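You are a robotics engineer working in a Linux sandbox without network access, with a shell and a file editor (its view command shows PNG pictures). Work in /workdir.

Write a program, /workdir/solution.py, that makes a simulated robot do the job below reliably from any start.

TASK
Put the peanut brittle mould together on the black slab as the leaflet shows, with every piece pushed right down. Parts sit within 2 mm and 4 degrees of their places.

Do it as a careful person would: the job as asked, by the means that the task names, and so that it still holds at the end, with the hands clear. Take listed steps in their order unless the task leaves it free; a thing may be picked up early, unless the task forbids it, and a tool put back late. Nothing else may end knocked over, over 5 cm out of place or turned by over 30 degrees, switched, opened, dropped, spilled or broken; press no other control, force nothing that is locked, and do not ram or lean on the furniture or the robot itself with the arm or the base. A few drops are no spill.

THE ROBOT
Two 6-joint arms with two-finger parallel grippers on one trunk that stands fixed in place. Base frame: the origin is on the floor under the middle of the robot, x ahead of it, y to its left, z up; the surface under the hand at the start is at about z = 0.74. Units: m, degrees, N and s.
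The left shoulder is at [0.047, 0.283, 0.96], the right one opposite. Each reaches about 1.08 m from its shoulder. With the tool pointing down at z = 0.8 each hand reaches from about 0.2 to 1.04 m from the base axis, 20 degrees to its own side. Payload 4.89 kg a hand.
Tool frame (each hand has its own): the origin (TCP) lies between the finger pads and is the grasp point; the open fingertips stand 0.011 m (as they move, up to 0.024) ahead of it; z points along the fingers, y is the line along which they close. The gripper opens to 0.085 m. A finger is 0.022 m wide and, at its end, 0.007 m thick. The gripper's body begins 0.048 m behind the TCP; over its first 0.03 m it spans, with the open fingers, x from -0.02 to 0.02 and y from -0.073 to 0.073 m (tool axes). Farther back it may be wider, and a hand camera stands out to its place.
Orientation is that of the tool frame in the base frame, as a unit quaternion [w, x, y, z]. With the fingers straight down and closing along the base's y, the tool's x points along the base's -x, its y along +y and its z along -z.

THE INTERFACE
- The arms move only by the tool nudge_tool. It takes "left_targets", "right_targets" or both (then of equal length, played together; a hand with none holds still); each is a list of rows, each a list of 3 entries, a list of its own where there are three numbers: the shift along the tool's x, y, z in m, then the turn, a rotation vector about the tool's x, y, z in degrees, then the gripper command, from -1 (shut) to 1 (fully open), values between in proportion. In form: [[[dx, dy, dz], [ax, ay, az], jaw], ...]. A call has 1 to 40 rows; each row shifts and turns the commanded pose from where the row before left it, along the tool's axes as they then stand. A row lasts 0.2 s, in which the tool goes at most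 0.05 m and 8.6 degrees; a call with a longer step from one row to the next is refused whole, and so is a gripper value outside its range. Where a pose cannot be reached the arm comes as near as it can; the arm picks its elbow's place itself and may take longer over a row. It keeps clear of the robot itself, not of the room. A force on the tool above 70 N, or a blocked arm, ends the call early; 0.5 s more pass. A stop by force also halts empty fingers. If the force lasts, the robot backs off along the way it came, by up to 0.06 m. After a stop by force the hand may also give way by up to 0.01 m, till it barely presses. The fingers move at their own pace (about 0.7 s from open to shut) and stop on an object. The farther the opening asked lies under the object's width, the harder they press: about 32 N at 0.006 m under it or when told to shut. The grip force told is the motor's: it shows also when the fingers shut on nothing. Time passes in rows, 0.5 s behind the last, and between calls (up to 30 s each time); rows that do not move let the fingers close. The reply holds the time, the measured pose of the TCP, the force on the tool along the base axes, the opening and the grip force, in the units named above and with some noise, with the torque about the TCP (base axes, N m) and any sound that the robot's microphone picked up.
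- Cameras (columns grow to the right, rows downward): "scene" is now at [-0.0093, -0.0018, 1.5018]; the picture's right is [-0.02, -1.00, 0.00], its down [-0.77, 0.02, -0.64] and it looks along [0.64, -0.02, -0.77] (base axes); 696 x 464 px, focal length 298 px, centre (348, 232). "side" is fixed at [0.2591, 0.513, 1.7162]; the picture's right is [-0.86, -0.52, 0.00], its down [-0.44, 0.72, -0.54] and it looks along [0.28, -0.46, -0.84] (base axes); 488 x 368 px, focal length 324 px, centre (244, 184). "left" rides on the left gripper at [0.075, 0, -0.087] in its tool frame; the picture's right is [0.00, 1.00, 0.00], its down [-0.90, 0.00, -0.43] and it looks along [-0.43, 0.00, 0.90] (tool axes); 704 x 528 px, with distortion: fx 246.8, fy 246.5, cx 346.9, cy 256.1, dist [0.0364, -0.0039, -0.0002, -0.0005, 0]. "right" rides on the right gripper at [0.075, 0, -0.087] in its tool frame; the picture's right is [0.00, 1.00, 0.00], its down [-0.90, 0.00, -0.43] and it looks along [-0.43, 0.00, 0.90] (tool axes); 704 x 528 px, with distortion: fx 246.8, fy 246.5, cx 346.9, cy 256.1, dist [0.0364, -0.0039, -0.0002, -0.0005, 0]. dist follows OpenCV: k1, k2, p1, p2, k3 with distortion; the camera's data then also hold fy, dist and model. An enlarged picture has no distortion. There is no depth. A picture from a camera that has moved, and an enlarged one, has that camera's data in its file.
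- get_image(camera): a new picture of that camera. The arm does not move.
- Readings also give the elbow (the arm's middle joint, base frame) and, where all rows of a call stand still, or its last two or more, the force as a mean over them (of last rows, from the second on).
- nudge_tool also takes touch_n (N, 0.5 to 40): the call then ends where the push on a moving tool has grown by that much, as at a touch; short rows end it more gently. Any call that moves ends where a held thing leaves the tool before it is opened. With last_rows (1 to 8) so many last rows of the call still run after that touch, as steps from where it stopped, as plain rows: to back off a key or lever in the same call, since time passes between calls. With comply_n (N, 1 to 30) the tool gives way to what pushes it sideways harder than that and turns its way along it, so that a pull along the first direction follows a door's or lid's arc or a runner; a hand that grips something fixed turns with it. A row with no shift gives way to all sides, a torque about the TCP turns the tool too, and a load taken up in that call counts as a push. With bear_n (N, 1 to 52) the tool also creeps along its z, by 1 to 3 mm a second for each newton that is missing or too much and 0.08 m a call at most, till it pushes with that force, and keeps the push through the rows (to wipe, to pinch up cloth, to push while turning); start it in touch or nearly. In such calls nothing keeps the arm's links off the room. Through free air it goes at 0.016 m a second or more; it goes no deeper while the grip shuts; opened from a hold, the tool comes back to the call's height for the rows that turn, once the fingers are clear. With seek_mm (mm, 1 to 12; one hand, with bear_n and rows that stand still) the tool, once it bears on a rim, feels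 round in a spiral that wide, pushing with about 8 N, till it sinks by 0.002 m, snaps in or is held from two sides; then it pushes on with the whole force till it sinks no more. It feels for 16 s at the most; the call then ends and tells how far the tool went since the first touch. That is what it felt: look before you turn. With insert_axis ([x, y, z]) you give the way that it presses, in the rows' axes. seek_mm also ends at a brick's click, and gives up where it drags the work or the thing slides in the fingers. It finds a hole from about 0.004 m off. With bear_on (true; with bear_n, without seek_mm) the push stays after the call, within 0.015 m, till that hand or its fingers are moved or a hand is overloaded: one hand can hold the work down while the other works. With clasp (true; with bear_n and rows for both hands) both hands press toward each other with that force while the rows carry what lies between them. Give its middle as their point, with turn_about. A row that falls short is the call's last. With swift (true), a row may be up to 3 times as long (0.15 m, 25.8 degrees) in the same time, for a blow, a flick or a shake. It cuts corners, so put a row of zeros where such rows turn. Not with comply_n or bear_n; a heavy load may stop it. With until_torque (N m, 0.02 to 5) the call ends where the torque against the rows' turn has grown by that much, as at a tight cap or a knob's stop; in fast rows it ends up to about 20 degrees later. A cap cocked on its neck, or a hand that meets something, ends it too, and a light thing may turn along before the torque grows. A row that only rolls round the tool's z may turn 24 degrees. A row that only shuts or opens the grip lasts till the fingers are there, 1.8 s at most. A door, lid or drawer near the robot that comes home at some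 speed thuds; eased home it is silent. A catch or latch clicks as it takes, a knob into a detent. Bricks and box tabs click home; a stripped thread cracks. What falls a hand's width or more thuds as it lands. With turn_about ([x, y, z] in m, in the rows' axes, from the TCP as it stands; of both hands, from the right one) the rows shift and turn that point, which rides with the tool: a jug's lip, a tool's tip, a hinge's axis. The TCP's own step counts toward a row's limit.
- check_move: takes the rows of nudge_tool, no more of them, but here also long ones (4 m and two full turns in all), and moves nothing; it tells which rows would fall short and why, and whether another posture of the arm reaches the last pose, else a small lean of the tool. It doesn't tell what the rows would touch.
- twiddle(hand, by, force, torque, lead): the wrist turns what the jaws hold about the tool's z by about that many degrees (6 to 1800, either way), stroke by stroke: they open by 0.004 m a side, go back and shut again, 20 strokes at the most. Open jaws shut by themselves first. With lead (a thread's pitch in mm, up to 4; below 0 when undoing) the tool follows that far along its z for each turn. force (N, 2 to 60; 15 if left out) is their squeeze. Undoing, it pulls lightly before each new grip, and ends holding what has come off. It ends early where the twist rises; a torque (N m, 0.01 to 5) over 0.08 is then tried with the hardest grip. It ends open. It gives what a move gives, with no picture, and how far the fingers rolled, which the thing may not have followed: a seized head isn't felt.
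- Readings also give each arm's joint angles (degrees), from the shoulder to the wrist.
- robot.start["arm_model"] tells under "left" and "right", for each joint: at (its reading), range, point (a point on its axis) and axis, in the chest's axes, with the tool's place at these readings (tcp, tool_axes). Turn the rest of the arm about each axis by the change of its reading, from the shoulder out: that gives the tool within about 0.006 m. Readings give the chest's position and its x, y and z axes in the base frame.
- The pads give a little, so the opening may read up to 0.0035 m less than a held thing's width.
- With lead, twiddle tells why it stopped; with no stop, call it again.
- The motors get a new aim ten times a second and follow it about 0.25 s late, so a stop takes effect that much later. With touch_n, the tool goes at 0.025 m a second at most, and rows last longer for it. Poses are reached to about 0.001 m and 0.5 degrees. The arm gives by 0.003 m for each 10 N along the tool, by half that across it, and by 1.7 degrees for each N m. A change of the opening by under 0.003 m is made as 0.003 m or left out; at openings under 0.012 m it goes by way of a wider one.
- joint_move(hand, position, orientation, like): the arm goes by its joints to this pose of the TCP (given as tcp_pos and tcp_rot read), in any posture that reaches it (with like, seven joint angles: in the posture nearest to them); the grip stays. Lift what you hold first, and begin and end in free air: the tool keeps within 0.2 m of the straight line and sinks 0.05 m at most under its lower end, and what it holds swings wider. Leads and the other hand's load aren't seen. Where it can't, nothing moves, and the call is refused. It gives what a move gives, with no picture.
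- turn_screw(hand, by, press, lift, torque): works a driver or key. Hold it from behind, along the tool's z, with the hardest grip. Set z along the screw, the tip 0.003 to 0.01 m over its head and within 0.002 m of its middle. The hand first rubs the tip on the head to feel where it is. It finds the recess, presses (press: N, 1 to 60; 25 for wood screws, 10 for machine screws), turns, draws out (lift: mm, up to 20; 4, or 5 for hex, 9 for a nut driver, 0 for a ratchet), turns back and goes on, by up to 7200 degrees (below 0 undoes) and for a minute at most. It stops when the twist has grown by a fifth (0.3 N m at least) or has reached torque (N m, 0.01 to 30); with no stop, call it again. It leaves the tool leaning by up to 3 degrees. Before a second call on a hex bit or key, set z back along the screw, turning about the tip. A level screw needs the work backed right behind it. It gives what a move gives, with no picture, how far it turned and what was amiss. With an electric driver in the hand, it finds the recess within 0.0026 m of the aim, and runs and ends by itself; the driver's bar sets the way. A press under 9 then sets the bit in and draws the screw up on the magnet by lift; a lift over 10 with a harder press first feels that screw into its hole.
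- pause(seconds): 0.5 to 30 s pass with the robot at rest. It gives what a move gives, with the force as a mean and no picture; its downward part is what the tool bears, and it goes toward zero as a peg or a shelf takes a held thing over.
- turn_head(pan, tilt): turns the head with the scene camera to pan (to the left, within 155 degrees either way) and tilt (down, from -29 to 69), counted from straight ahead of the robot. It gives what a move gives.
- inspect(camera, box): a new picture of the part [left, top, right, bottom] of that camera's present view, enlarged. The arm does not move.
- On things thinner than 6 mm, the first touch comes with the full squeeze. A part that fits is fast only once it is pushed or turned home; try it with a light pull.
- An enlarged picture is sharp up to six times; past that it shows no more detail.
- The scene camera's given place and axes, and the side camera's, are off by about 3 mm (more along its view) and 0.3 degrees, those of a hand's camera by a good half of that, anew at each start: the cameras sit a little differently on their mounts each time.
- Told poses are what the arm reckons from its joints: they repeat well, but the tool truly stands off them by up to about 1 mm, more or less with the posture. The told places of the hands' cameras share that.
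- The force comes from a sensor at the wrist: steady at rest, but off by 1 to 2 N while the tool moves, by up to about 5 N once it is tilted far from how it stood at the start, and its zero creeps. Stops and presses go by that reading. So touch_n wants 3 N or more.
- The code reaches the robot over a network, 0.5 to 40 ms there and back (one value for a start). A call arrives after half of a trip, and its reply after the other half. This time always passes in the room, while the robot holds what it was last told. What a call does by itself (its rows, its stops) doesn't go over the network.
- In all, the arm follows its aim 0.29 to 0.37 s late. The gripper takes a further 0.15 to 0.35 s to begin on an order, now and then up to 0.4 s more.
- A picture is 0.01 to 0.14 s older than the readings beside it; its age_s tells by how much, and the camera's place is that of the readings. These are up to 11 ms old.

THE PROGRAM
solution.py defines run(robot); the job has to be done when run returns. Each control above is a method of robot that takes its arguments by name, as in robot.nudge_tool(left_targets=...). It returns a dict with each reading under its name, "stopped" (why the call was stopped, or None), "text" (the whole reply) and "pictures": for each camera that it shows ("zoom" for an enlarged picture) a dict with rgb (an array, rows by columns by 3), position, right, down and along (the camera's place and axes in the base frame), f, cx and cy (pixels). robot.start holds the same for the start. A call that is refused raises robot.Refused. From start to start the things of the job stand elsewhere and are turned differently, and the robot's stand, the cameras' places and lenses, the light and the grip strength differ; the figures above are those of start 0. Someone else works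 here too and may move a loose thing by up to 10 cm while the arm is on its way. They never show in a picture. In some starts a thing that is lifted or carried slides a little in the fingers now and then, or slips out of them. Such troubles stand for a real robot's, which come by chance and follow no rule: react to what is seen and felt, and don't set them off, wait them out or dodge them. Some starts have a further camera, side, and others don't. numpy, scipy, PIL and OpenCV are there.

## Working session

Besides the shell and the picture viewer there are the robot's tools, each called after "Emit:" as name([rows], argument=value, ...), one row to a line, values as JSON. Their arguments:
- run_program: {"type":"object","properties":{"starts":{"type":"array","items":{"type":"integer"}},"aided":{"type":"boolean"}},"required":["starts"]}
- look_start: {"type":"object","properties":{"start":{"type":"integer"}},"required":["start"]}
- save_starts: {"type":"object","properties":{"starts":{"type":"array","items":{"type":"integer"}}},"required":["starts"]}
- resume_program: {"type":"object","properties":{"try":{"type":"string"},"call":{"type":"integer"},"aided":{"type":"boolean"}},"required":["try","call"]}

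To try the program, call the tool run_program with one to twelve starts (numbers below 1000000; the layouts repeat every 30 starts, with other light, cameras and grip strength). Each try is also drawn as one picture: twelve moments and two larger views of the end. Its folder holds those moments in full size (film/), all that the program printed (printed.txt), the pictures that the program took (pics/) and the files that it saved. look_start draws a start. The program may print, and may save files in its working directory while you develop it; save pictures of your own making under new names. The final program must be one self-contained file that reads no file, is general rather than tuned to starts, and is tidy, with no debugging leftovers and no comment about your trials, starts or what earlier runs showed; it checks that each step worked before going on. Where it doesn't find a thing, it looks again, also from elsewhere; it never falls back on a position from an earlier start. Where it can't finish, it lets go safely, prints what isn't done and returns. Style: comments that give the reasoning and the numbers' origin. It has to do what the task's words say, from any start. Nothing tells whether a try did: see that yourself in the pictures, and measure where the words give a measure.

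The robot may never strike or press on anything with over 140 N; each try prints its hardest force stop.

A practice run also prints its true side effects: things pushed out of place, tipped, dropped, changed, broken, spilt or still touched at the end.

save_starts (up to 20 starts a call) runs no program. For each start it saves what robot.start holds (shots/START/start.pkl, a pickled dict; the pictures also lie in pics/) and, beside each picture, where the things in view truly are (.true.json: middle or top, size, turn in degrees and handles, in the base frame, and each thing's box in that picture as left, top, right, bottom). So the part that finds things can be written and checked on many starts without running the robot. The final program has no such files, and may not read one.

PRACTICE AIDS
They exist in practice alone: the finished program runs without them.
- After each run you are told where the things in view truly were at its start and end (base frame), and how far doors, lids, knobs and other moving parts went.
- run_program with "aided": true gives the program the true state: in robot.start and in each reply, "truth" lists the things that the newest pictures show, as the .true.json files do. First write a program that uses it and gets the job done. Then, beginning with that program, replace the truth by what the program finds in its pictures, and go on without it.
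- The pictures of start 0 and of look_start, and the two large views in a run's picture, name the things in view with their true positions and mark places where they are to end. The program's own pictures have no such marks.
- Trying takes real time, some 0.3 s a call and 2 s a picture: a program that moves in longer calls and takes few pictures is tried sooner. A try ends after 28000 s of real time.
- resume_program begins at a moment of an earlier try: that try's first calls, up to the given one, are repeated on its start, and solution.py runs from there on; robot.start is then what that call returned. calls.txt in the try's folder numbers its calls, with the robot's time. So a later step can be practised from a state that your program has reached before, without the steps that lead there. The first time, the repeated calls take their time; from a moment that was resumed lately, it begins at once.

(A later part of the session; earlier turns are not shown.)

Emit:
run_program(starts=[250,251,252,253,254,255,256,257,258,259])

```text
start 250: the program ran to its end; ended at 1236 s after 568 calls; force stops 0; side effects: none; picture: runs/070_start250/film.png
truly, at the start (base frame, m): stone slab middle [0.597, 0.093, 0.759], turned -87.0 degrees; grooved rail middle [0.659, 0.51, 0.762], turned -15.0 degrees; grooved rail middle [0.596, 0.404, 0.764], turned -174.0 degrees; long divider middle [0.602, 0.357, 0.764], turned 6.0 degrees; long divider middle [0.607, 0.313, 0.764], turned 6.0 degrees; end wall middle [0.63, -0.447, 0.754], turned 159.0 degrees; end wall middle [0.573, -0.346, 0.764], turned 0.0 degrees; short divider middle [0.573, -0.107, 0.764], turned 0.0 degrees; short divider middle [0.573, -0.146, 0.764], turned 0.0 degrees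; short divider middle [0.573, -0.185, 0.764], turned 0.0 degrees; short divider middle [0.573, -0.224, 0.764], turned 0.0 degrees; short divider middle [0.573, -0.263, 0.764], turned 0.0 degrees; divider board middle [0.573, -0.227, 0.75], turned -90.0 degrees; rail board middle [0.598, 0.386, 0.75], turned -84.0 degrees; leaflet middle [0.87, 0.08, 0.873], turned -90.0 degrees
truly, at the end (base frame, m): stone slab middle [0.598, 0.094, 0.759], turned -87.0 degrees; grooved rail middle [0.525, 0.091, 0.772], turned 92.0 degrees; grooved rail middle [0.671, 0.097, 0.772], turned -87.0 degrees; long divider middle [0.578, 0.093, 0.772], turned -88.0 degrees; long divider middle [0.619, 0.095, 0.772], turned -87.0 degrees; end wall middle [0.603, -0.014, 0.772], turned -177.0 degrees; end wall middle [0.594, 0.202, 0.772], turned 3.0 degrees; short divider middle [0.596, 0.164, 0.772], turned 3.0 degrees; short divider middle [0.597, 0.129, 0.772], turned 2.0 degrees; short divider middle [0.599, 0.094, 0.772], turned 3.0 degrees; short divider middle [0.6, 0.059, 0.772], turned 3.0 degrees; short divider middle [0.602, 0.024, 0.772], turned 3.0 degrees; rail board middle [0.598, 0.386, 0.75], turned -84.0 degrees; napkin middle [0.356, -0.629, 0.755], its own corners [[0.382, -0.604, 0.74], [0.426, -0.664, 0.759], [0.368, -0.76, 0.741], [0.245, -0.539, 0.741]], 38% lying open; divider board middle [0.573, -0.228, 0.75], turned -90.0 degrees

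start 251: the program ran to its end; ended at 1511 s after 657 calls; force stops 1, the hardest at 70 N; side effects: none; picture: runs/070_start251/film.png
truly, at the start (base frame, m): stone slab middle [0.653, 0.099, 0.759], turned -90.0 degrees; grooved rail middle [0.653, 0.504, 0.76], turned -161.0 degrees; grooved rail middle [0.647, 0.396, 0.764], turned -177.0 degrees; long divider middle [0.649, 0.348, 0.764], turned 3.0 degrees; long divider middle [0.651, 0.304, 0.764], turned 3.0 degrees; end wall middle [0.747, -0.246, 0.754], turned 97.0 degrees; end wall middle [0.54, -0.417, 0.745], turned 16.0 degrees; short divider middle [0.625, -0.125, 0.764], turned 0.0 degrees; short divider middle [0.625, -0.164, 0.764], turned 0.0 degrees; short divider middle [0.625, -0.203, 0.764], turned 0.0 degrees; short divider middle [0.625, -0.242, 0.764], turned 0.0 degrees; short divider middle [0.625, -0.281, 0.764], turned 0.0 degrees; divider board middle [0.625, -0.245, 0.75], turned -90.0 degrees; rail board middle [0.648, 0.378, 0.75], turned -87.0 degrees; leaflet middle [0.922, 0.047, 0.873], turned -90.0 degrees
truly, at the end (base frame, m): stone slab middle [0.656, 0.099, 0.759], turned -90.0 degrees; grooved rail middle [0.583, 0.099, 0.772], turned 90.0 degrees; grooved rail middle [0.729, 0.099, 0.772], turned -90.0 degrees; long divider middle [0.635, 0.1, 0.772], turned -90.0 degrees; long divider middle [0.677, 0.1, 0.772], turned -90.0 degrees; end wall middle [0.656, 0.207, 0.772], turned -180.0 degrees; end wall middle [0.656, -0.009, 0.772], turned -180.0 degrees; short divider middle [0.656, 0.17, 0.772], turned 0.0 degrees; short divider middle [0.656, 0.134, 0.772], turned 0.0 degrees; short divider middle [0.656, 0.099, 0.772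], turned 0.0 degrees; short divider middle [0.656, 0.065, 0.772], turned 0.0 degrees; short divider middle [0.656, 0.03, 0.772], turned 0.0 degrees; napkin middle [0.406, -0.629, 0.755], its own corners [[0.432, -0.604, 0.74], [0.476, -0.664, 0.759], [0.418, -0.76, 0.741], [0.295, -0.539, 0.741]], 38% lying open; rail board middle [0.648, 0.378, 0.75], turned -87.0 degrees; divider board middle [0.625, -0.246, 0.75], turned -90.0 degrees

start 252: the program ran to its end; ended at 2109 s after 936 calls; force stops 2, the hardest at 94 N; side effects: none; picture: runs/070_start252/film.png
truly, at the start (base frame, m): stone slab middle [0.639, 0.132, 0.759], turned -85.0 degrees; grooved rail middle [0.651, 0.584, 0.76], turned 45.0 degrees; grooved rail middle [0.649, 0.438, 0.764], turned 175.0 degrees; long divider middle [0.645, 0.39, 0.764], turned -5.0 degrees; long divider middle [0.642, 0.346, 0.764], turned -5.0 degrees; end wall middle [0.529, -0.266, 0.754], turned 90.0 degrees; end wall middle [0.62, -0.382, 0.76], turned -77.0 degrees; short divider middle [0.625, -0.075, 0.764], turned 0.0 degrees; short divider middle [0.625, -0.114, 0.764], turned 0.0 degrees; short divider middle [0.625, -0.153, 0.764], turned 0.0 degrees; short divider middle [0.625, -0.192, 0.764], turned 0.0 degrees; short divider middle [0.625, -0.231, 0.764], turned 0.0 degrees; rail board middle [0.648, 0.42, 0.75], turned -95.0 degrees; divider board middle [0.625, -0.195, 0.75], turned -90.0 degrees; leaflet middle [0.92, 0.13, 0.873], turned -90.0 degrees
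truly, at the end (base frame, m): stone slab middle [0.636, 0.128, 0.759], turned -84.0 degrees; grooved rail middle [0.564, 0.121, 0.772], turned 96.0 degrees; grooved rail middle [0.709, 0.136, 0.772], turned 96.0 degrees; long divider middle [0.655, 0.13, 0.779], turned 98.0 degrees; long divider middle [0.664, 0.132, 0.779], turned -80.0 degrees; end wall middle [0.625, 0.236, 0.772], turned -174.0 degrees; end wall middle [0.648, 0.021, 0.772], turned 6.0 degrees; short divider middle [0.625, -0.075, 0.764], turned 0.0 degrees; short divider middle [0.625, -0.114, 0.764], turned 0.0 degrees; short divider middle [0.625, -0.153, 0.764], turned 0.0 degrees; short divider middle [0.625, -0.192, 0.764], turned 0.0 degrees; short divider middle [0.625, -0.231, 0.764], turned 0.0 degrees; rail board middle [0.648, 0.421, 0.75], turned -95.0 degrees; napkin middle [0.407, -0.579, 0.755], its own corners [[0.432, -0.554, 0.74], [0.476, -0.614, 0.759], [0.419, -0.71, 0.741], [0.295, -0.489, 0.741]], 38% lying open
Not done, since the long divider is not right down.  Not in the mould: long divider, long divider, short divider, short divider, short divider, short divider, short divider

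start 253: the program ran to its end; ended at 1329 s after 593 calls; force stops 0; side effects: none; picture: runs/070_start253/film.png
truly, at the start (base frame, m): stone slab middle [0.579, 0.024, 0.759], turned -95.0 degrees; grooved rail middle [0.637, 0.485, 0.754], turned -172.0 degrees; grooved rail middle [0.588, 0.338, 0.764], turned 178.0 degrees; long divider middle [0.586, 0.29, 0.764], turned -2.0 degrees; long divider middle [0.584, 0.246, 0.764], turned -2.0 degrees; end wall middle [0.515, -0.48, 0.754], turned -151.0 degrees; end wall middle [0.679, -0.448, 0.754], turned -128.0 degrees; short divider middle [0.594, -0.171, 0.764], turned 0.0 degrees; short divider middle [0.594, -0.21, 0.764], turned 0.0 degrees; short divider middle [0.594, -0.249, 0.764], turned 0.0 degrees; short divider middle [0.594, -0.288, 0.764], turned 0.0 degrees; short divider middle [0.594, -0.327, 0.764], turned 0.0 degrees; divider board middle [0.594, -0.291, 0.75], turned -90.0 degrees; rail board middle [0.587, 0.32, 0.75], turned -92.0 degrees; leaflet middle [0.858, 0.062, 0.873], turned -90.0 degrees
truly, at the end (base frame, m): stone slab middle [0.581, 0.025, 0.759], turned -95.0 degrees; grooved rail middle [0.508, 0.031, 0.772], turned 85.0 degrees; grooved rail middle [0.654, 0.019, 0.772], turned -95.0 degrees; long divider middle [0.561, 0.026, 0.772], turned 85.0 degrees; long divider middle [0.602, 0.023, 0.772], turned 85.0 degrees; end wall middle [0.572, -0.083, 0.772], turned 175.0 degrees; end wall middle [0.59, 0.132, 0.772], turned 175.0 degrees; short divider middle [0.587, 0.094, 0.772], turned -5.0 degrees; short divider middle [0.585, 0.059, 0.772], turned -5.0 degrees; short divider middle [0.582, 0.025, 0.772], turned -5.0 degrees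; short divider middle [0.579, -0.01, 0.772], turned -5.0 degrees; short divider middle [0.576, -0.045, 0.772], turned -5.0 degrees; rail board middle [0.587, 0.32, 0.75], turned -92.0 degrees; napkin middle [0.357, -0.679, 0.755], its own corners [[0.382, -0.654, 0.74], [0.426, -0.714, 0.759], [0.369, -0.81, 0.741], [0.245, -0.589, 0.741]], 38% lying open; divider board middle [0.594, -0.289, 0.75], turned -90.0 degrees

start 254: the program ran to its end; ended at 1137 s after 510 calls; force stops 0; side effects: none; picture: runs/070_start254/film.png
truly, at the start (base frame, m): stone slab middle [0.645, 0.081, 0.759], turned -98.0 degrees; grooved rail middle [0.712, 0.518, 0.751], turned -179.0 degrees; grooved rail middle [0.69, 0.404, 0.764], turned -173.0 degrees; long divider middle [0.696, 0.357, 0.764], turned 7.0 degrees; long divider middle [0.701, 0.313, 0.764], turned 7.0 degrees; end wall middle [0.777, -0.331, 0.754], turned -83.0 degrees; end wall middle [0.633, -0.42, 0.745], turned 17.0 degrees; short divider middle [0.675, -0.125, 0.764], turned 0.0 degrees; short divider middle [0.675, -0.164, 0.764], turned 0.0 degrees; short divider middle [0.675, -0.203, 0.764], turned 0.0 degrees; short divider middle [0.675, -0.242, 0.764], turned 0.0 degrees; short divider middle [0.675, -0.281, 0.764], turned 0.0 degrees; divider board middle [0.675, -0.245, 0.75], turned -90.0 degrees; rail board middle [0.692, 0.387, 0.75], turned -83.0 degrees; leaflet middle [0.97, 0.08, 0.873], turned -90.0 degrees
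truly, at the end (base frame, m): stone slab middle [0.646, 0.081, 0.759], turned -98.0 degrees; grooved rail middle [0.574, 0.092, 0.772], turned -98.0 degrees; grooved rail middle [0.719, 0.071, 0.772], turned -98.0 degrees; long divider middle [0.626, 0.085, 0.772], turned 82.0 degrees; long divider middle [0.667, 0.078, 0.772], turned 82.0 degrees; end wall middle [0.662, 0.189, 0.772], turned -8.0 degrees; end wall middle [0.631, -0.025, 0.772], turned 172.0 degrees; short divider middle [0.657, 0.151, 0.772], turned -8.0 degrees; short divider middle [0.652, 0.116, 0.772], turned -8.0 degrees; short divider middle [0.647, 0.082, 0.772], turned -8.0 degrees; short divider middle [0.642, 0.047, 0.772], turned -8.0 degrees; short divider middle [0.637, 0.012, 0.772], turned -9.0 degrees; napkin middle [0.456, -0.629, 0.755], its own corners [[0.482, -0.604, 0.74], [0.526, -0.664, 0.759], [0.468, -0.76, 0.741], [0.345, -0.539, 0.741]], 38% lying open; rail board middle [0.692, 0.387, 0.75], turned -83.0 degrees; divider board middle [0.675, -0.243, 0.75], turned -90.0 degrees

start 255: the program ran to its end; ended at 1142 s after 504 calls; force stops 0; side effects: none; picture: runs/070_start255/film.png
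truly, at the start (base frame, m): stone slab middle [0.573, -0.019, 0.759], turned -92.0 degrees; grooved rail middle [0.658, 0.385, 0.762], turned 11.0 degrees; grooved rail middle [0.603, 0.296, 0.764], turned 170.0 degrees; long divider middle [0.594, 0.249, 0.764], turned -10.0 degrees; long divider middle [0.587, 0.206, 0.764], turned -10.0 degrees; end wall middle [0.577, -0.41, 0.764], turned 0.0 degrees; end wall middle [0.56, -0.512, 0.76], turned 65.0 degrees; short divider middle [0.577, -0.213, 0.764], turned 0.0 degrees; short divider middle [0.577, -0.252, 0.764], turned 0.0 degrees; short divider middle [0.577, -0.291, 0.764], turned 0.0 degrees; short divider middle [0.577, -0.33, 0.764], turned 0.0 degrees; short divider middle [0.577, -0.369, 0.764], turned 0.0 degrees; rail board middle [0.6, 0.279, 0.75], turned -100.0 degrees; divider board middle [0.577, -0.333, 0.75], turned -90.0 degrees; leaflet middle [0.87, -0.02, 0.873], turned -90.0 degrees
truly, at the end (base frame, m): stone slab middle [0.574, -0.019, 0.759], turned -92.0 degrees; grooved rail middle [0.501, -0.016, 0.772], turned 88.0 degrees; grooved rail middle [0.647, -0.021, 0.772], turned -92.0 degrees; long divider middle [0.553, -0.017, 0.772], turned 88.0 degrees; long divider middle [0.595, -0.019, 0.772], turned 88.0 degrees; end wall middle [0.578, 0.09, 0.772], turned -2.0 degrees; end wall middle [0.571, -0.126, 0.772], turned -2.0 degrees; short divider middle [0.577, 0.052, 0.772], turned -2.0 degrees; short divider middle [0.576, 0.017, 0.772], turned -2.0 degrees; short divider middle [0.574, -0.018, 0.772], turned -2.0 degrees; short divider middle [0.573, -0.053, 0.772], turned -2.0 degrees; short divider middle [0.572, -0.088, 0.772], turned -2.0 degrees; rail board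 middle [0.6, 0.279, 0.75], turned -100.0 degrees; napkin middle [0.356, -0.729, 0.755], its own corners [[0.382, -0.704, 0.74], [0.426, -0.764, 0.759], [0.368, -0.86, 0.741], [0.245, -0.639, 0.741]], 38% lying open; divider board middle [0.577, -0.334, 0.75], turned -90.0 degrees

start 256: the program ran to its end; ended at 1206 s after 544 calls; force stops 0; side effects: none; picture: runs/070_start256/film.png
truly, at the start (base frame, m): stone slab middle [0.65, 0.134, 0.759], turned -88.0 degrees; grooved rail middle [0.698, 0.555, 0.754], turned -3.0 degrees; grooved rail middle [0.665, 0.438, 0.764], turned -180.0 degrees; long divider middle [0.665, 0.39, 0.764], turned 0.0 degrees; long divider middle [0.665, 0.346, 0.764], turned 0.0 degrees; end wall middle [0.621, -0.33, 0.764], turned 1.0 degrees; end wall middle [0.581, -0.39, 0.754], turned 170.0 degrees; short divider middle [0.637, -0.07, 0.764], turned 6.0 degrees; short divider middle [0.641, -0.109, 0.764], turned 6.0 degrees; short divider middle [0.646, -0.148, 0.764], turned 6.0 degrees; short divider middle [0.65, -0.186, 0.764], turned 6.0 degrees; short divider middle [0.654, -0.225, 0.764], turned 6.0 degrees; rail board middle [0.665, 0.42, 0.75], turned -90.0 degrees; divider board middle [0.65, -0.189, 0.75], turned -84.0 degrees; leaflet middle [0.92, 0.13, 0.873], turned -90.0 degrees
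truly, at the end (base frame, m): stone slab middle [0.651, 0.135, 0.759], turned -88.0 degrees; grooved rail middle [0.578, 0.132, 0.772], turned 92.0 degrees; grooved rail middle [0.725, 0.138, 0.772], turned -88.0 degrees; long divider middle [0.631, 0.134, 0.772], turned -88.0 degrees; long divider middle [0.673, 0.136, 0.772], turned -88.0 degrees; end wall middle [0.656, 0.027, 0.772], turned 2.0 degrees; end wall middle [0.647, 0.243, 0.772], turned -178.0 degrees; short divider middle [0.649, 0.205, 0.772], turned 2.0 degrees; short divider middle [0.65, 0.17, 0.772], turned 2.0 degrees; short divider middle [0.652, 0.135, 0.772], turned 2.0 degrees; short divider middle [0.653, 0.1, 0.772], turned 2.0 degrees; short divider middle [0.655, 0.065, 0.772], turned 2.0 degrees; napkin middle [0.407, -0.579, 0.755], its own corners [[0.432, -0.554, 0.74], [0.476, -0.614, 0.759], [0.419, -0.71, 0.741], [0.295, -0.489, 0.741]], 38% lying open; rail board middle [0.665, 0.421, 0.75], turned -90.0 degrees; divider board middle [0.65, -0.188, 0.75], turned -84.0 degrees

start 257: the program ran to its end; ended at 1595 s after 708 calls; force stops 0; side effects: none; picture: runs/070_start257/film.png
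truly, at the start (base frame, m): stone slab middle [0.551, 0.137, 0.759], turned -93.0 degrees; grooved rail middle [0.547, 0.58, 0.761], turned -143.0 degrees; grooved rail middle [0.595, 0.448, 0.764], turned 177.0 degrees; long divider middle [0.593, 0.401, 0.764], turned -3.0 degrees; long divider middle [0.591, 0.357, 0.764], turned -3.0 degrees; end wall middle [0.585, -0.385, 0.754], turned 176.0 degrees; end wall middle [0.462, -0.315, 0.745], turned -98.0 degrees; short divider middle [0.57, -0.066, 0.764], turned 1.0 degrees; short divider middle [0.571, -0.105, 0.764], turned 1.0 degrees; short divider middle [0.572, -0.144, 0.764], turned 1.0 degrees; short divider middle [0.573, -0.183, 0.764], turned 1.0 degrees; short divider middle [0.574, -0.222, 0.764], turned 1.0 degrees; divider board middle [0.573, -0.186, 0.75], turned -89.0 degrees; rail board middle [0.594, 0.43, 0.75], turned -93.0 degrees; leaflet middle [0.869, 0.091, 0.873], turned -89.0 degrees
truly, at the end (base frame, m): stone slab middle [0.554, 0.138, 0.759], turned -93.0 degrees; grooved rail middle [0.481, 0.142, 0.772], turned 87.0 degrees; grooved rail middle [0.627, 0.135, 0.772], turned -93.0 degrees; long divider middle [0.533, 0.139, 0.772], turned 87.0 degrees; long divider middle [0.575, 0.137, 0.772], turned 87.0 degrees; end wall middle [0.559, 0.246, 0.772], turned 177.0 degrees; end wall middle [0.549, 0.03, 0.772], turned 177.0 degrees; short divider middle [0.558, 0.208, 0.772], turned -3.0 degrees; short divider middle [0.551, 0.068, 0.772], turned -3.0 degrees; short divider middle [0.556, 0.173, 0.772], turned -3.0 degrees; short divider middle [0.555, 0.138, 0.772], turned -3.0 degrees; short divider middle [0.553, 0.103, 0.772], turned -3.0 degrees; rail board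 middle [0.594, 0.43, 0.75], turned -93.0 degrees; napkin middle [0.356, -0.579, 0.755], its own corners [[0.382, -0.554, 0.74], [0.426, -0.614, 0.759], [0.368, -0.71, 0.741], [0.245, -0.489, 0.741]], 38% lying open; divider board middle [0.573, -0.187, 0.75], turned -89.0 degrees

start 258: the program ran to its end; ended at 1293 s after 576 calls; force stops 0; side effects: none; picture: runs/070_start258/film.png
truly, at the start (base frame, m): stone slab middle [0.625, 0.125, 0.759], turned -83.0 degrees; grooved rail middle [0.597, 0.579, 0.761], turned 151.0 degrees; grooved rail middle [0.644, 0.46, 0.764], turned -169.0 degrees; long divider middle [0.653, 0.413, 0.764], turned 11.0 degrees; long divider middle [0.661, 0.369, 0.764], turned 11.0 degrees; end wall middle [0.625, -0.272, 0.764], turned 0.0 degrees; end wall middle [0.609, -0.389, 0.76], turned -85.0 degrees; short divider middle [0.625, -0.075, 0.764], turned 0.0 degrees; short divider middle [0.625, -0.114, 0.764], turned 0.0 degrees; short divider middle [0.625, -0.153, 0.764], turned 0.0 degrees; short divider middle [0.625, -0.192, 0.764], turned 0.0 degrees; short divider middle [0.625, -0.231, 0.764], turned 0.0 degrees; divider board middle [0.625, -0.195, 0.75], turned -90.0 degrees; rail board middle [0.647, 0.442, 0.75], turned -79.0 degrees; leaflet middle [0.92, 0.13, 0.873], turned -90.0 degrees
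truly, at the end (base frame, m): stone slab middle [0.626, 0.126, 0.759], turned -83.0 degrees; grooved rail middle [0.554, 0.117, 0.772], turned 97.0 degrees; grooved rail middle [0.699, 0.135, 0.772], turned -83.0 degrees; long divider middle [0.606, 0.124, 0.772], turned -83.0 degrees; long divider middle [0.647, 0.129, 0.772], turned -83.0 degrees; end wall middle [0.614, 0.233, 0.772], turned 7.0 degrees; end wall middle [0.639, 0.019, 0.772], turned 7.0 degrees; short divider middle [0.618, 0.195, 0.772], turned 7.0 degrees; short divider middle [0.627, 0.126, 0.772], turned 7.0 degrees; short divider middle [0.622, 0.161, 0.772], turned 7.0 degrees; short divider middle [0.631, 0.091, 0.772], turned 7.0 degrees; short divider middle [0.635, 0.056, 0.772], turned 7.0 degrees; napkin middle [0.406, -0.579, 0.755], its own corners [[0.432, -0.554, 0.74], [0.476, -0.614, 0.759], [0.418, -0.71, 0.741], [0.295, -0.489, 0.741]], 38% lying open; rail board middle [0.647, 0.443, 0.75], turned -79.0 degrees; divider board middle [0.626, -0.203, 0.75], turned -89.0 degrees

start 259: the program ran to its end; ended at 1538 s after 661 calls; force stops 0; side effects: none; picture: runs/070_start259/film.png
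truly, at the start (base frame, m): stone slab middle [0.647, 0.041, 0.759], turned -97.0 degrees; grooved rail middle [0.693, 0.455, 0.761], turned -24.0 degrees; grooved rail middle [0.682, 0.348, 0.764], turned -179.0 degrees; long divider middle [0.683, 0.3, 0.764], turned 1.0 degrees; long divider middle [0.683, 0.256, 0.764], turned 1.0 degrees; end wall middle [0.671, -0.366, 0.764], turned 0.0 degrees; end wall middle [0.721, -0.451, 0.754], turned -174.0 degrees; short divider middle [0.671, -0.169, 0.764], turned 0.0 degrees; short divider middle [0.671, -0.208, 0.764], turned 0.0 degrees; short divider middle [0.671, -0.247, 0.764], turned 0.0 degrees; short divider middle [0.671, -0.286, 0.764], turned 0.0 degrees; short divider middle [0.671, -0.325, 0.764], turned 0.0 degrees; divider board middle [0.671, -0.289, 0.75], turned -90.0 degrees; rail board middle [0.682, 0.33, 0.75], turned -89.0 degrees; napkin middle [0.457, -0.679, 0.755], its own corners [[0.482, -0.654, 0.74], [0.526, -0.714, 0.759], [0.469, -0.81, 0.741], [0.345, -0.589, 0.741]], 38% lying open
truly, at the end (base frame, m): stone slab middle [0.65, 0.042, 0.759], turned -97.0 degrees; grooved rail middle [0.577, 0.051, 0.772], turned 83.0 degrees; grooved rail middle [0.722, 0.032, 0.772], turned -97.0 degrees; long divider middle [0.629, 0.044, 0.772], turned 83.0 degrees; long divider middle [0.671, 0.039, 0.772], turned 83.0 degrees; end wall middle [0.663, 0.149, 0.772], turned -7.0 degrees; end wall middle [0.636, -0.065, 0.772], turned 173.0 degrees; short divider middle [0.659, 0.111, 0.772], turned -7.0 degrees; short divider middle [0.655, 0.076, 0.772], turned -7.0 degrees; short divider middle [0.65, 0.042, 0.772], turned -7.0 degrees; short divider middle [0.646, 0.007,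 0.772], turned -7.0 degrees; short divider middle [0.641, -0.028, 0.772], turned -7.0 degrees; napkin middle [0.457, -0.679, 0.755], its own corners [[0.482, -0.654, 0.74], [0.526, -0.714, 0.759], [0.469, -0.81, 0.741], [0.345, -0.589, 0.741]], 38% lying open; rail board middle [0.682, 0.331, 0.75], turned -90.0 degrees; divider board middle [0.671, -0.286, 0.75], turned -90.0 degrees
```

```bash
cd /workdir; ls runs/070_start252 runs/070_start252/film; ls runs/070_start252/pics | wc -l; cat runs/070_start252/printed.txt; head -5 runs/070_start252/calls.txt
```

```text
runs/070_start252:
calls.txt
film
film.png
pics
printed.txt
solution.py

runs/070_start252/film:
00_0s.png
01_60s.png
02_112s.png
03_183s.png
04_295s.png
05_459s.png
06_742s.png
07_919s.png
08_1135s.png
09_1398s.png
10_1724s.png
11_2109s.png
322
Not done, since the long divider is not right down.  Not in the mould: long divider, long divider, short divider, short divider, short divider, short divider, short divider
1 0.2 s inspect
2 0.3 s inspect
3 3.0 s nudge_tool
4 5.5 s nudge_tool
5 5.5 s inspect
```

View /workdir/runs/070_start252/film.png

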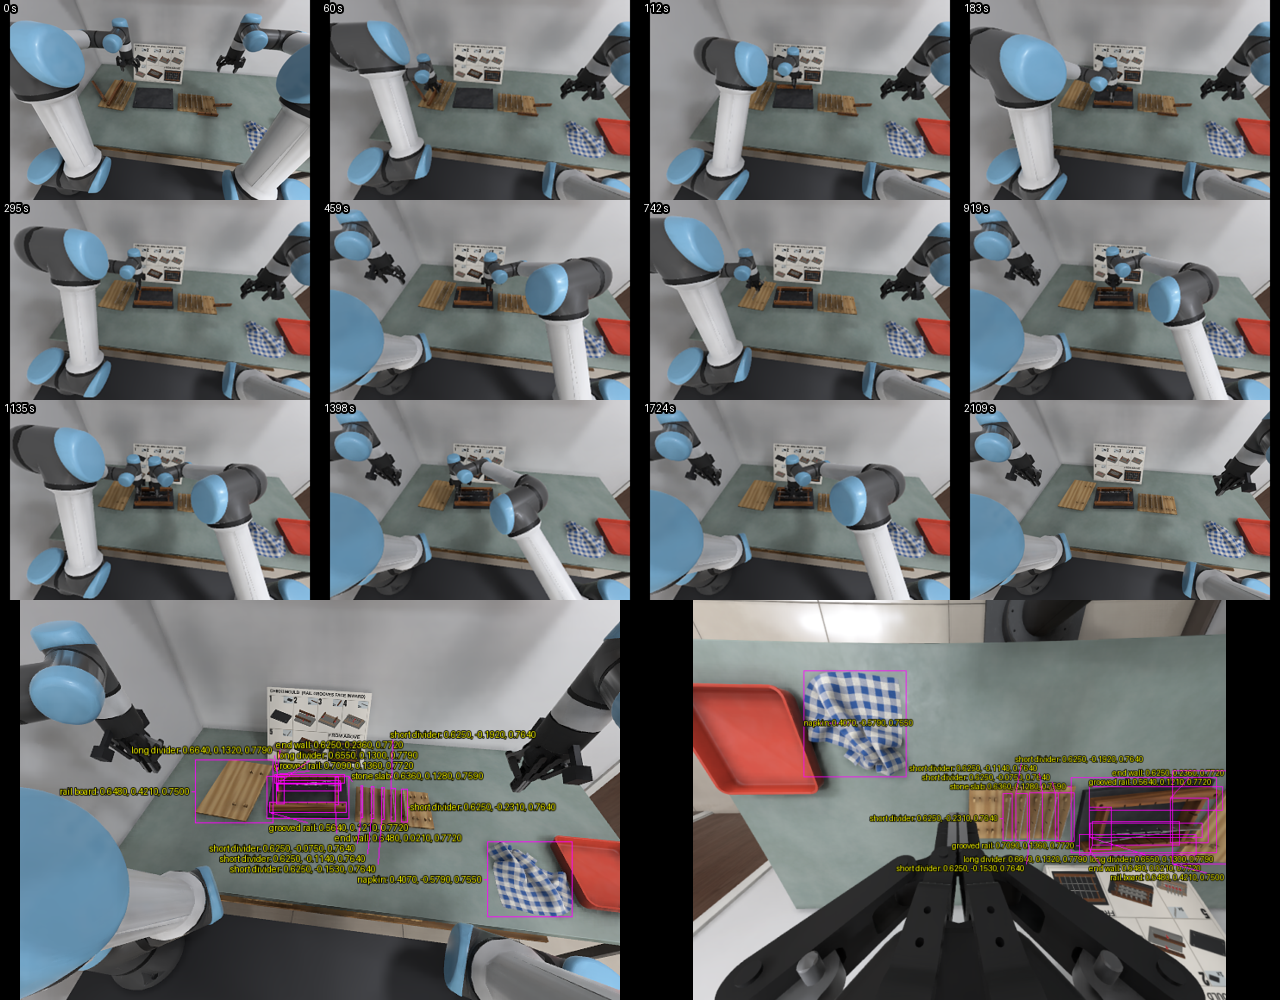

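```bash
cd /workdir; cat dev/src/g_job.py | sed -n 1,330p
```

```text
# -------------------------------------------------------------------------------------- the job

# A sway across a piece, in rows, as parts of its width; and the steps in mm along a piece that stands
# on a rim.  These reach 4 mm either way, as far as it may have slid in the fingers.
SWAY = (0, 0.5, 1, 1, 0.5, 0, -0.5, -1, -1, -0.5, 0)
SEARCH = (2, 2, -2, -2, -2, -2, 2, 2)
GIVE = 0.2 * MM   # sideways, of the arm and the fingers, for each N
FLUSH = 0.8 * MM  # how well the fingertips can tell a change of height
PROUD = 1.6 * MM  # and a height itself, with the arm's own error
RELEASE = 0.045   # the lift that ends a lasting push, which leaves the commanded pose 25 mm under the hand


class Job(Workplace):
    """The steps that put the pieces into the mould."""

    def __init__(self, robot):
        super().__init__(robot)
        self.prepared = False
        self.last_seen = {}  # for each kind of piece, where to look first for a missing one
        self.botched = []    # tool poses of grasps that failed
        self.doubted = []    # places from which a piece seemed to have been moved lengthwise
        # Places to set a piece down, in front of the slab: how far they lie to the hand's own side.
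        self.asides = collections.deque((0.05, 0.15, -0.05, 0.25))

    # -------------------------------------------------------------------------------- picking up

    def best_grasp(self, piece, hand, dearest):
        """The cheapest grasp with room for the fingers that the arm can reach, if under `dearest`."""
        fixed = [part for part in self.obstacles(but=piece) if clearance([part], piece.boxes(), 0.2) < 0.2]
        above = hand.plan([pose((0.5, piece.centre[1] * 0.7, HIGH), DOWN)])
        racked = any(clearance(piece.boxes(), board.boxes()[1:]) < 2 * MM for board in self.boards.values())
        out_of_reach = set()
        for grasp in grasps(piece, hand, racked or self.stuck_in(piece)):
            if grasp.cost >= dearest:
                return None
            T, width = piece.T @ grasp.hold, width_between_pads(piece.shape, inverse(grasp.hold))
            key = (*grasp.hold[:3, :2].round(2).flat, grasp.hold[0, 3].round(3))
            botched = any(np.less(gap_between(T, other), (0.008, 25)).all() for other in self.botched[-3:])
            if key in out_of_reach or botched:
                continue
            if any(clearance(placed(T, gripper_boxes(gap) + [CAMERA_BOX]), fixed, 0.002) < MM
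                   for gap in (grasp.opening, width)):
                continue
            if above and hand.plan([T @ pose(-0.12 * Z), T, shifted(T, 0.07 * Z)], 0.08, (above[0][-1], above[1])):
                return grasp
            out_of_reach.add(key)
        return None

    def stuck_in(self, piece):
        """The seat of a piece in whose notch a loose piece stands, if any."""
        return next((seat for seat, body in self.seated.items()
                     if clearance(piece.boxes(), [(body.T, body.shape.half)]) < -2 * MM), None)

    def choose(self, pieces, seat):
        """The piece that is easiest to bring to the seat, with hand and grasp; None if there is no grasp."""
        best, dearest = None, 50
        for piece in pieces:
            raised = placed(pose(6 * MM * Z), piece.boxes())
            covered = clearance(raised, boxes_of(self.loose, but=piece) + [TABLE]) < -MM
            failures = sum(on_body(np.array([apply(T, 0.02 * Z)] * 2), piece, 0.01) for T in self.botched)
            stuck = self.stuck_in(piece)  # then the hand on that neighbour's side has to hold it down
            near = self.hand_for(piece.centre - (self.slab.T[:3, :3] @ stuck.T[:3, 3] if stuck else 0))
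            burden = 20 * covered + 5 * failures + 10 * np.linalg.norm(piece.centre - self.slab.centre)
            for hand in (near,) if stuck else (near, self.other(near)):
                extra = burden + 2 * (hand is not near)
                grasp = self.best_grasp(piece, hand, dearest - extra)
                if grasp:
                    last = hand if ready_for_seat(piece.shape, inverse(grasp.hold)) else self.other(hand)
                    cost = grasp.cost + extra + 12 * (not self.reaches(last, seat))
                    if cost < dearest:
                        dearest, best = cost, (hand, piece, grasp)
        log('choose', *((best[0].side, show(best[1]), 'cost', round(dearest, 1), 'hold', (best[2].hold[:3, 3] / MM).round(), best[2].hold[:3, 2].round(2), round(best[2].opening, 3), best[2].grounded) if best else ('nothing', [show(p) for p in pieces])))
        return best

    def drags(self, piece):
        """(start, shift) for the shut fingertips to drag a piece to where it has room, the best first."""
        fixed, fingers, half = self.obstacles(but=piece), gripper_boxes(0), piece.shape.half
        level = pose((*piece.centre[:2], piece.corners[:, 2].min() + 0.023), turn(Z * heading(piece.T[:3, 0])))
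        core = shifted(piece.T, 2 * MM * Z), half * (1, 0.5, 0.5)  # what it merely grazes guides it
        neighbours, goals = [body.boxes() for body in self.bodies(but=piece)] + [self.leaflet, self.room], []
        for angle, sign in itertools.product((0, 3, -3, 6, -6, 45, -45, 90), (1, -1)):
            way = np.outer(np.arange(0, 0.3, 0.01), sign * turn(Z * angle) @ level[:3, 0])
            for count, shift in enumerate(way):
                at_edge = (self.slab.centre - piece.centre - shift)[0] > 0.24  # the table's is at some 0.3 m
                if at_edge or clearance(placed(pose(shift), [core]), fixed) < -2 * MM:
                    break
                room = [(shifted(level, shift), np.array([0.035, 0.05, 0.02]))]  # for the open fingers
                cramped = -sum(clearance(room, boxes, 0) for boxes in neighbours if boxes)
                if count > 1:
                    goals.append((cramped + 0.0005 * count + 0.0001 * abs(angle), way[:count + 1]))
                    if not cramped:
                        break
        height = np.abs(piece.T[2, 1:3]) @ half[1:] + fingertip(0)
        goals.sort(key=lambda goal: goal[0])
        for (_, way), along, aside in itertools.product(goals, (0, 0.8, -0.8), (0, 3, -3, 7, -7)):
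            place = apply(piece.T, along * half * X) + aside * MM * level[:3, 1] + height * Z
            # The fingers flare the way that they close; across that they are 22 mm wide right up.
            starts = [pose(place, pointing(heading(level[:3, 1]) + more)) for more in (0, 180)]
            swept = (placed(shifted(starts[0], shift), fingers) for shift in way[::-1])
            if all(clearance(boxes, fixed, 0.002) > MM for boxes in swept):
                for start in sorted(starts, key=lambda start: abs(yaw_of(start[:3, :3]))):
                    yield start, way[-1]

    def drag_clear(self, piece):
        """Drag a piece out of a place that leaves no room to grip it: the pads hold it better than the table."""
        self.loose.remove(piece)
        near, drags = self.hand_for(piece.centre), itertools.islice(self.drags(piece), 12)
        for (start, shift), hand in itertools.product(drags, (near, self.other(near))):
            if hand.plan([shifted(start, 0.04 * Z), start, shifted(start, shift)], 0.08):
                break
        else:
            raise Trouble(f"no {piece.shape.name} can be got hold of", piece.centre)
        log('drag', hand.side, show(piece), (start[:3, 3] / MM).round(), (shift / MM).round())
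        self.park(self.other(hand))
        hand.opening = 0
        self.travel(hand, shifted(start, 0.04 * Z), rest=3)
        landed = hand.feel(-0.055 * Z, 4)
        log('   touched', round((hand.pose[2, 3] - start[2, 3]) / MM, 1))
        pads = placed(hand.pose, gripper_boxes(0)[:2])
        on_ground = clearance(pads, [TABLE] + boxes_of(self.boards.values())) < MM  # a board would come along
        if not landed or on_ground or hand.pose[2, 3] > start[2, 3] + 3.5 * MM:
            raise Trouble(f"the fingertips are not on the {piece.shape.name}", piece.centre)
        hand.shift(-3 * MM * Z, rest=2)  # some 8 N
        log('   bears', hand.readings[hand.side + '_mean force'])
        hand.feel(shift, 14, 5 * MM)
        self.last_seen[piece.shape] = piece.centre + hand.pose[:3, 3] - start[:3, 3]
        log('   dragged by', ((hand.pose[:3, 3] - start[:3, 3]) / MM).round(), hand.readings[hand.side + '_wrist_force'])
        hand.shift(0.06 * Z)

    def moved_lengthwise(self, piece, view):
        """A piece that is moved along itself still shows its long edges, but a slide then meets more.

        Up to 10 mm do no harm.  If a survey finds it in the same place again, that is believed.
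        """
        if any(np.linalg.norm(piece.centre - place) < 8 * MM for place in self.doubted):
            return False
        near, far = (slide(Body(piece.shape, piece.T), [view], reach) for reach in (0.01, 0.06))
        moved = far > near + 0.02  # half of what 20 mm make on a long divider
        if moved:
            self.doubted.append(piece.centre)
        return moved

    def measure(self, hand, piece, sigma, reach):
        """Fit a piece in a new picture, and make sure that it is where it was thought to be."""
        other = self.other(hand)
        in_front = self.leaflet + placed(other.pose, gripper_boxes(other.gap))
        view = hand.look(envelope(piece, 0.012).corners, in_front)
        keep('measure', [view], self)
        log('   measure', end=' ') or setattr(self, 'before', piece.T)
        fit([(piece, sigma)], [view], self.bodies(), reach)
        log(show(piece), 'moved', (apply(inverse(self.before), piece.centre) / MM).round(1), np.round([*support(piece, [view], self.bodies()), material(piece, [view], self.bodies())], 2))
        there = support(piece, [view], self.bodies())[0] > 0.35
        if there and not other.held:
            there = material(piece, [view], self.bodies()) > 0.4 and not self.moved_lengthwise(piece, view)
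        if not there:
            raise Trouble(f"the {piece.shape.name} is not where it was", piece.centre)

    def take(self, hand, piece, grasp):
        """Close in on a piece, looking twice on the way since it may get moved, and shut on it.

        Returns the hand's load from before it touched the piece.
        """
        shape, hold = piece.shape, grasp.hold
        hand.opening = FULL_GAP
        self.travel(hand, piece.T @ hold @ pose(-0.12 * Z), rest=2)
        self.measure(hand, piece, SURVEYED, 5 * MM)
        hand.opening = grasp.opening
        hand.move(piece.T @ hold @ pose(-0.037 * Z), rest=3)
        unloaded = hand.load
        self.measure(hand, piece, (1, 1, 0.5, 0.3, 0.3, 0.5), 3 * MM)
        square_up(piece)  # drawn out aslant, it would shove its rack
        hand.move(piece.T @ hold @ pose(-0.032 * Z), touch_n=5)
        goal = piece.T @ hold @ pose(Z * (GROUND + 6 * MM) * grasp.grounded)
        if hand.feel(goal[:3, 3] - hand.pose[:3, 3], 4, MM if grasp.grounded else 2 * MM):
            short = (inverse(hand.pose) @ piece.T @ hold)[2, 3]
            log('   touched, short by', round(short / MM, 1))
            if short > 4 * MM:
                raise Trouble("the fingers met something on their way down", piece.centre)
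        axis = 1 + np.abs(hold[1:3, 1]).argmax()
        if grasp.grounded:  # shut at full speed, the fingers may jump over a thin edge
            hand.set_opening(2 * shape.half[axis] - 2 * MM)
        hand.set_opening(0)
        log('   shut', hand.gap, (inverse(hand.pose) @ piece.T)[:3, 3].round(4))
        if askew(shape, hold) and abs(hand.gap - 2 * shape.half[1]) < MM:  # they have rolled it onto its edge
            axis, piece.T = 1, shifted(piece.T, Z * (HEIGHT / 2 - np.abs(piece.T[2, 1:3]) @ shape.half[1:]))
        if not shape.half[axis] < hand.gap < 2 * shape.half[axis] + 2.5 * MM:
            raise Trouble(f"the fingers did not get the {shape.name}", piece.centre)
        hand.held, hand.grip = piece, squared(inverse(hand.pose) @ piece.T, axis)
        return unloaded

    def pick(self, seat):
        """Lift a piece for the seat; returns the hand, or None if it only has been laid out better."""
        self.search(seat.shape, self.last_seen[seat.shape])
        pieces = sorted((piece for piece in self.loose if piece.shape is seat.shape),
                        key=lambda piece: np.linalg.norm(piece.centre - self.slab.centre))
        if not pieces:
            raise Trouble(f"no {seat.shape.name} can be seen")
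        over_slab = [(self.slab.T, SLAB.half + (0, 0, 0.1))]
        in_the_way = [piece for piece in pieces if clearance(piece.boxes(), over_slab) < 0]
        choice = self.choose(in_the_way or pieces, seat)
        if choice is None:
            self.botched = []
            self.drag_clear((in_the_way or pieces)[0])
            return None
        hand, piece, grasp = choice
        other = self.other(hand)
        self.park(other)
        self.botched.append(piece.T @ grasp.hold)
        try:
            unloaded = self.take(hand, piece, grasp)
        finally:  # it is in the hand now, or has to be looked for anew
            self.loose.remove(piece)
        stuck = self.stuck_in(piece)
        if stuck:  # the fits are snug enough to lift the whole mould
            with contextlib.suppress(Trouble):  # with no room for the other hand, the weight will tell
                self.hold_flat(other, stuck)
        low = hand.pose
        self.botched.pop()  # a slip from here on is no fault of the grasp
        blocked = self.lift(hand, rest=2)
        log('   weight', (hand.load - unloaded)[0].round(1))
        if blocked or (hand.load - unloaded)[0, 2] > 3:  # the heaviest piece weighs 1.5 N, a board 2.9
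            self.botched.append(low)
            hand.move(low, step=0.012, touch_n=10)
            hand.held = None
            raise Trouble(f"the {piece.shape.name} does not come free", piece.centre)
        if stuck:
            other.shift(RELEASE * Z)
        if askew(piece.shape, grasp.hold) and face_held(hand.grip)[1]:  # laid on the table, it settles on a face
            self.put_away(hand)
            return None
        return hand

    def lift(self, hand, rest=0):
        return hand.retreat(max(CARRY_Z - hand.held.corners[:, 2].min(), 0.02) * Z, step=0.012, rest=rest)

    def set_down(self, hand):
        """Press the held piece on a free bit of table, which also squares it in the fingers."""
        piece, on_table = hand.held, [part for part in self.obstacles() if part is not TABLE]
        along_slab = wrap(heading(self.slab.T[:3, 0]), 180)
        level = swing(hand.grip[:3, 0] * np.sign(hand.grip[0, 0]), X)
        spots = [pose((*self.slab.centre[:2] + (dx, dy * hand.outward), hand.pose[2, 3]), pointing(yaw) @ level)
                 for yaw in (yaw_of(hand.pose[:3, :3]), along_slab, along_slab - np.copysign(180, along_slab))
                 for dx in (-0.19, -0.23) for dy in self.asides]
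        drop = apply(spots[0] @ hand.grip, CORNERS * piece.shape.half)[:, 2].min() - TABLE_Z
        spots.sort(key=lambda spot: -clearance(placed(shifted(spot, -drop * Z), hand.boxes()), on_table, 0.02))
        self.travel(hand, *spots)
        hand.shift(-(drop - 0.02) * Z, step=0.012)
        if not hand.feel(-0.03 * Z, 14) or piece.corners[:, 2].min() > TABLE_Z + 0.012:
            self.asides.rotate(-1)
            raise Trouble("the table does not feel free where it looked so", piece.centre)
        R = piece.T[:3, :3]
        axis = np.abs(R[2]).argmax()
        flat = swing(R[:, axis] * np.sign(R[2, axis]), Z) @ R
        piece.T = pose((*piece.centre[:2], TABLE_Z + piece.shape.half[axis]), flat)
        log('   set down', ((inverse(hand.grip) @ inverse(hand.pose) @ piece.T)[:3, 3] / MM).round(1))
        hand.grip = inverse(hand.pose) @ piece.T

    # ------------------------------------------------------------------------------ handing over

    def hand_over(self, giver):
        """Pass the piece on, a quarter turn nearer to being held by its top and its middle."""
        taker, piece = self.other(giver), giver.held
        shape, face, given = piece.shape, face_held(giver.grip), inverse(giver.grip)[0, 3]
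        away = -np.copysign(1, apply(inverse(giver.grip), -0.1 * Z)[0])  # from the giver's wrist
        if face[1]:
            faces, along = (Z, -Z) if shape is RAIL else (Z,), away * max(APART + away * given, 0)
        else:
            faces, along = (Y, -Y), away * (APART + MM)
        self.park(taker)
        options = []
        for new, camera_side, spin in itertools.product(faces, (1, -1), (0, -15, 15, -30, 30)):
            # The piece points away from the robot and each hand leans 45 degrees to its own side.
            up, side = unit(face + new), unit(face - new) * giver.outward
            T = pose((self.slab.centre[0] - 0.13, self.slab.centre[1], TABLE_Z + 0.1),
                     turn(Z * spin) @ np.array([np.cross(side, up), side, up]))
            hold = hold_on(shape, new, along, camera_side, DEEP if new[2] else 0.012)
            offer, accept = T @ inverse(giver.grip), T @ hold
            twist = abs(yaw_of(offer[:3, :3])) + abs(yaw_of(accept[:3, :3]))
            options.append((abs(spin) + twist / 6, offer, accept, hold))
        for _, offer, accept, hold in sorted(options, key=lambda option: option[0]):
            if giver.plan([offer, offer @ pose(-0.08 * Z)]) and taker.plan([accept @ pose(-0.12 * Z), accept]):
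                break
        else:
            raise Trouble("the hands cannot meet")
        log('hand over', giver.side, face, round(given, 3), 'yaws', round(yaw_of(offer[:3, :3])), round(yaw_of(accept[:3, :3])))
        self.travel(giver, offer)
        self.take(taker, piece, Grasp(0, hold, width_between_pads(shape, inverse(hold)) + 0.018, False))
        giver.held = None
        giver.set_opening(giver.gap + 0.016)
        giver.move(giver.pose @ pose(-0.08 * Z))
        self.park(giver)
        return taker

    # -------------------------------------------------------------------------------- putting in

    def target(self, seat):
        """Where a piece has to go: the pieces that take its ends have play of their own."""
        ideal = self.slab.T @ seat.T
        ends = apply(ideal, np.outer((-1, 1), seat.shape.half[0] * X))
        bearers = [(self.slab.T @ other.T, body)
                   for other, body in self.seated.items() if other.shape is seat.bearer]
        for end in ends if bearers else ():
            place, body = min(bearers, key=lambda bearer: np.linalg.norm(bearer[0][:3, 3] - end))
            end[:] = apply(body.T @ inverse(place), end)
        return pose((*ends.mean(0)[:2], ideal[2, 3]), turn(Z * heading(ends[1] - ends[0])))

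    def line_up(self, hand, seat):
        """The tool's pose with the piece right down in its seat, from one picture of both.

        The camera is in the piece's middle plane, so what counts most is seen best: how far the
        piece is to the side of its grooves.  Errors of arm and camera are the same for both.
        """
        piece, target = hand.held, self.target(seat)
        upright = [hand.grip @ twin for twin in twins(piece.shape) if (hand.grip @ twin)[2, 2] < 0]
        hand.grip = min(upright, key=lambda grip: abs(yaw_of((target @ inverse(grip))[:3, :3])))
        # The camera sees 0.12 m along the piece.  A near end is held back from its groove, so that
        # both show plainly; for a far end the hand goes on till the camera sees its place.
        end = hand.grip[0, 3] + piece.shape.half[0]
        over = shifted(target, Z * (CARRY_Z + HEIGHT / 2 - target[2, 3])) @ inverse(hand.grip)
        self.travel(hand, over @ pose(X * (-0.012 if end < 0.1 else end - 0.095)), rest=2)
        view = hand.look(apply(hand.pose, patch(np.array([0.07, 0, 0.05]), (0.07, 0.09))), self.leaflet)
        keep('line_up', [view], self)
        told = view.T
        mould = list(self.seated.values()) if seat.bearer else [self.slab]
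        others = self.bodies() + [envelope(piece, 2 * MM)]
        fit([(body, UNMOVED) for body in mould], [view], others, 3 * MM, [(view, ARM_ERROR)])
        met = np.concatenate([edge_responses(body, [view], others)[0] for body in mould]).mean()
        to_told = told @ inverse(view.T)
```

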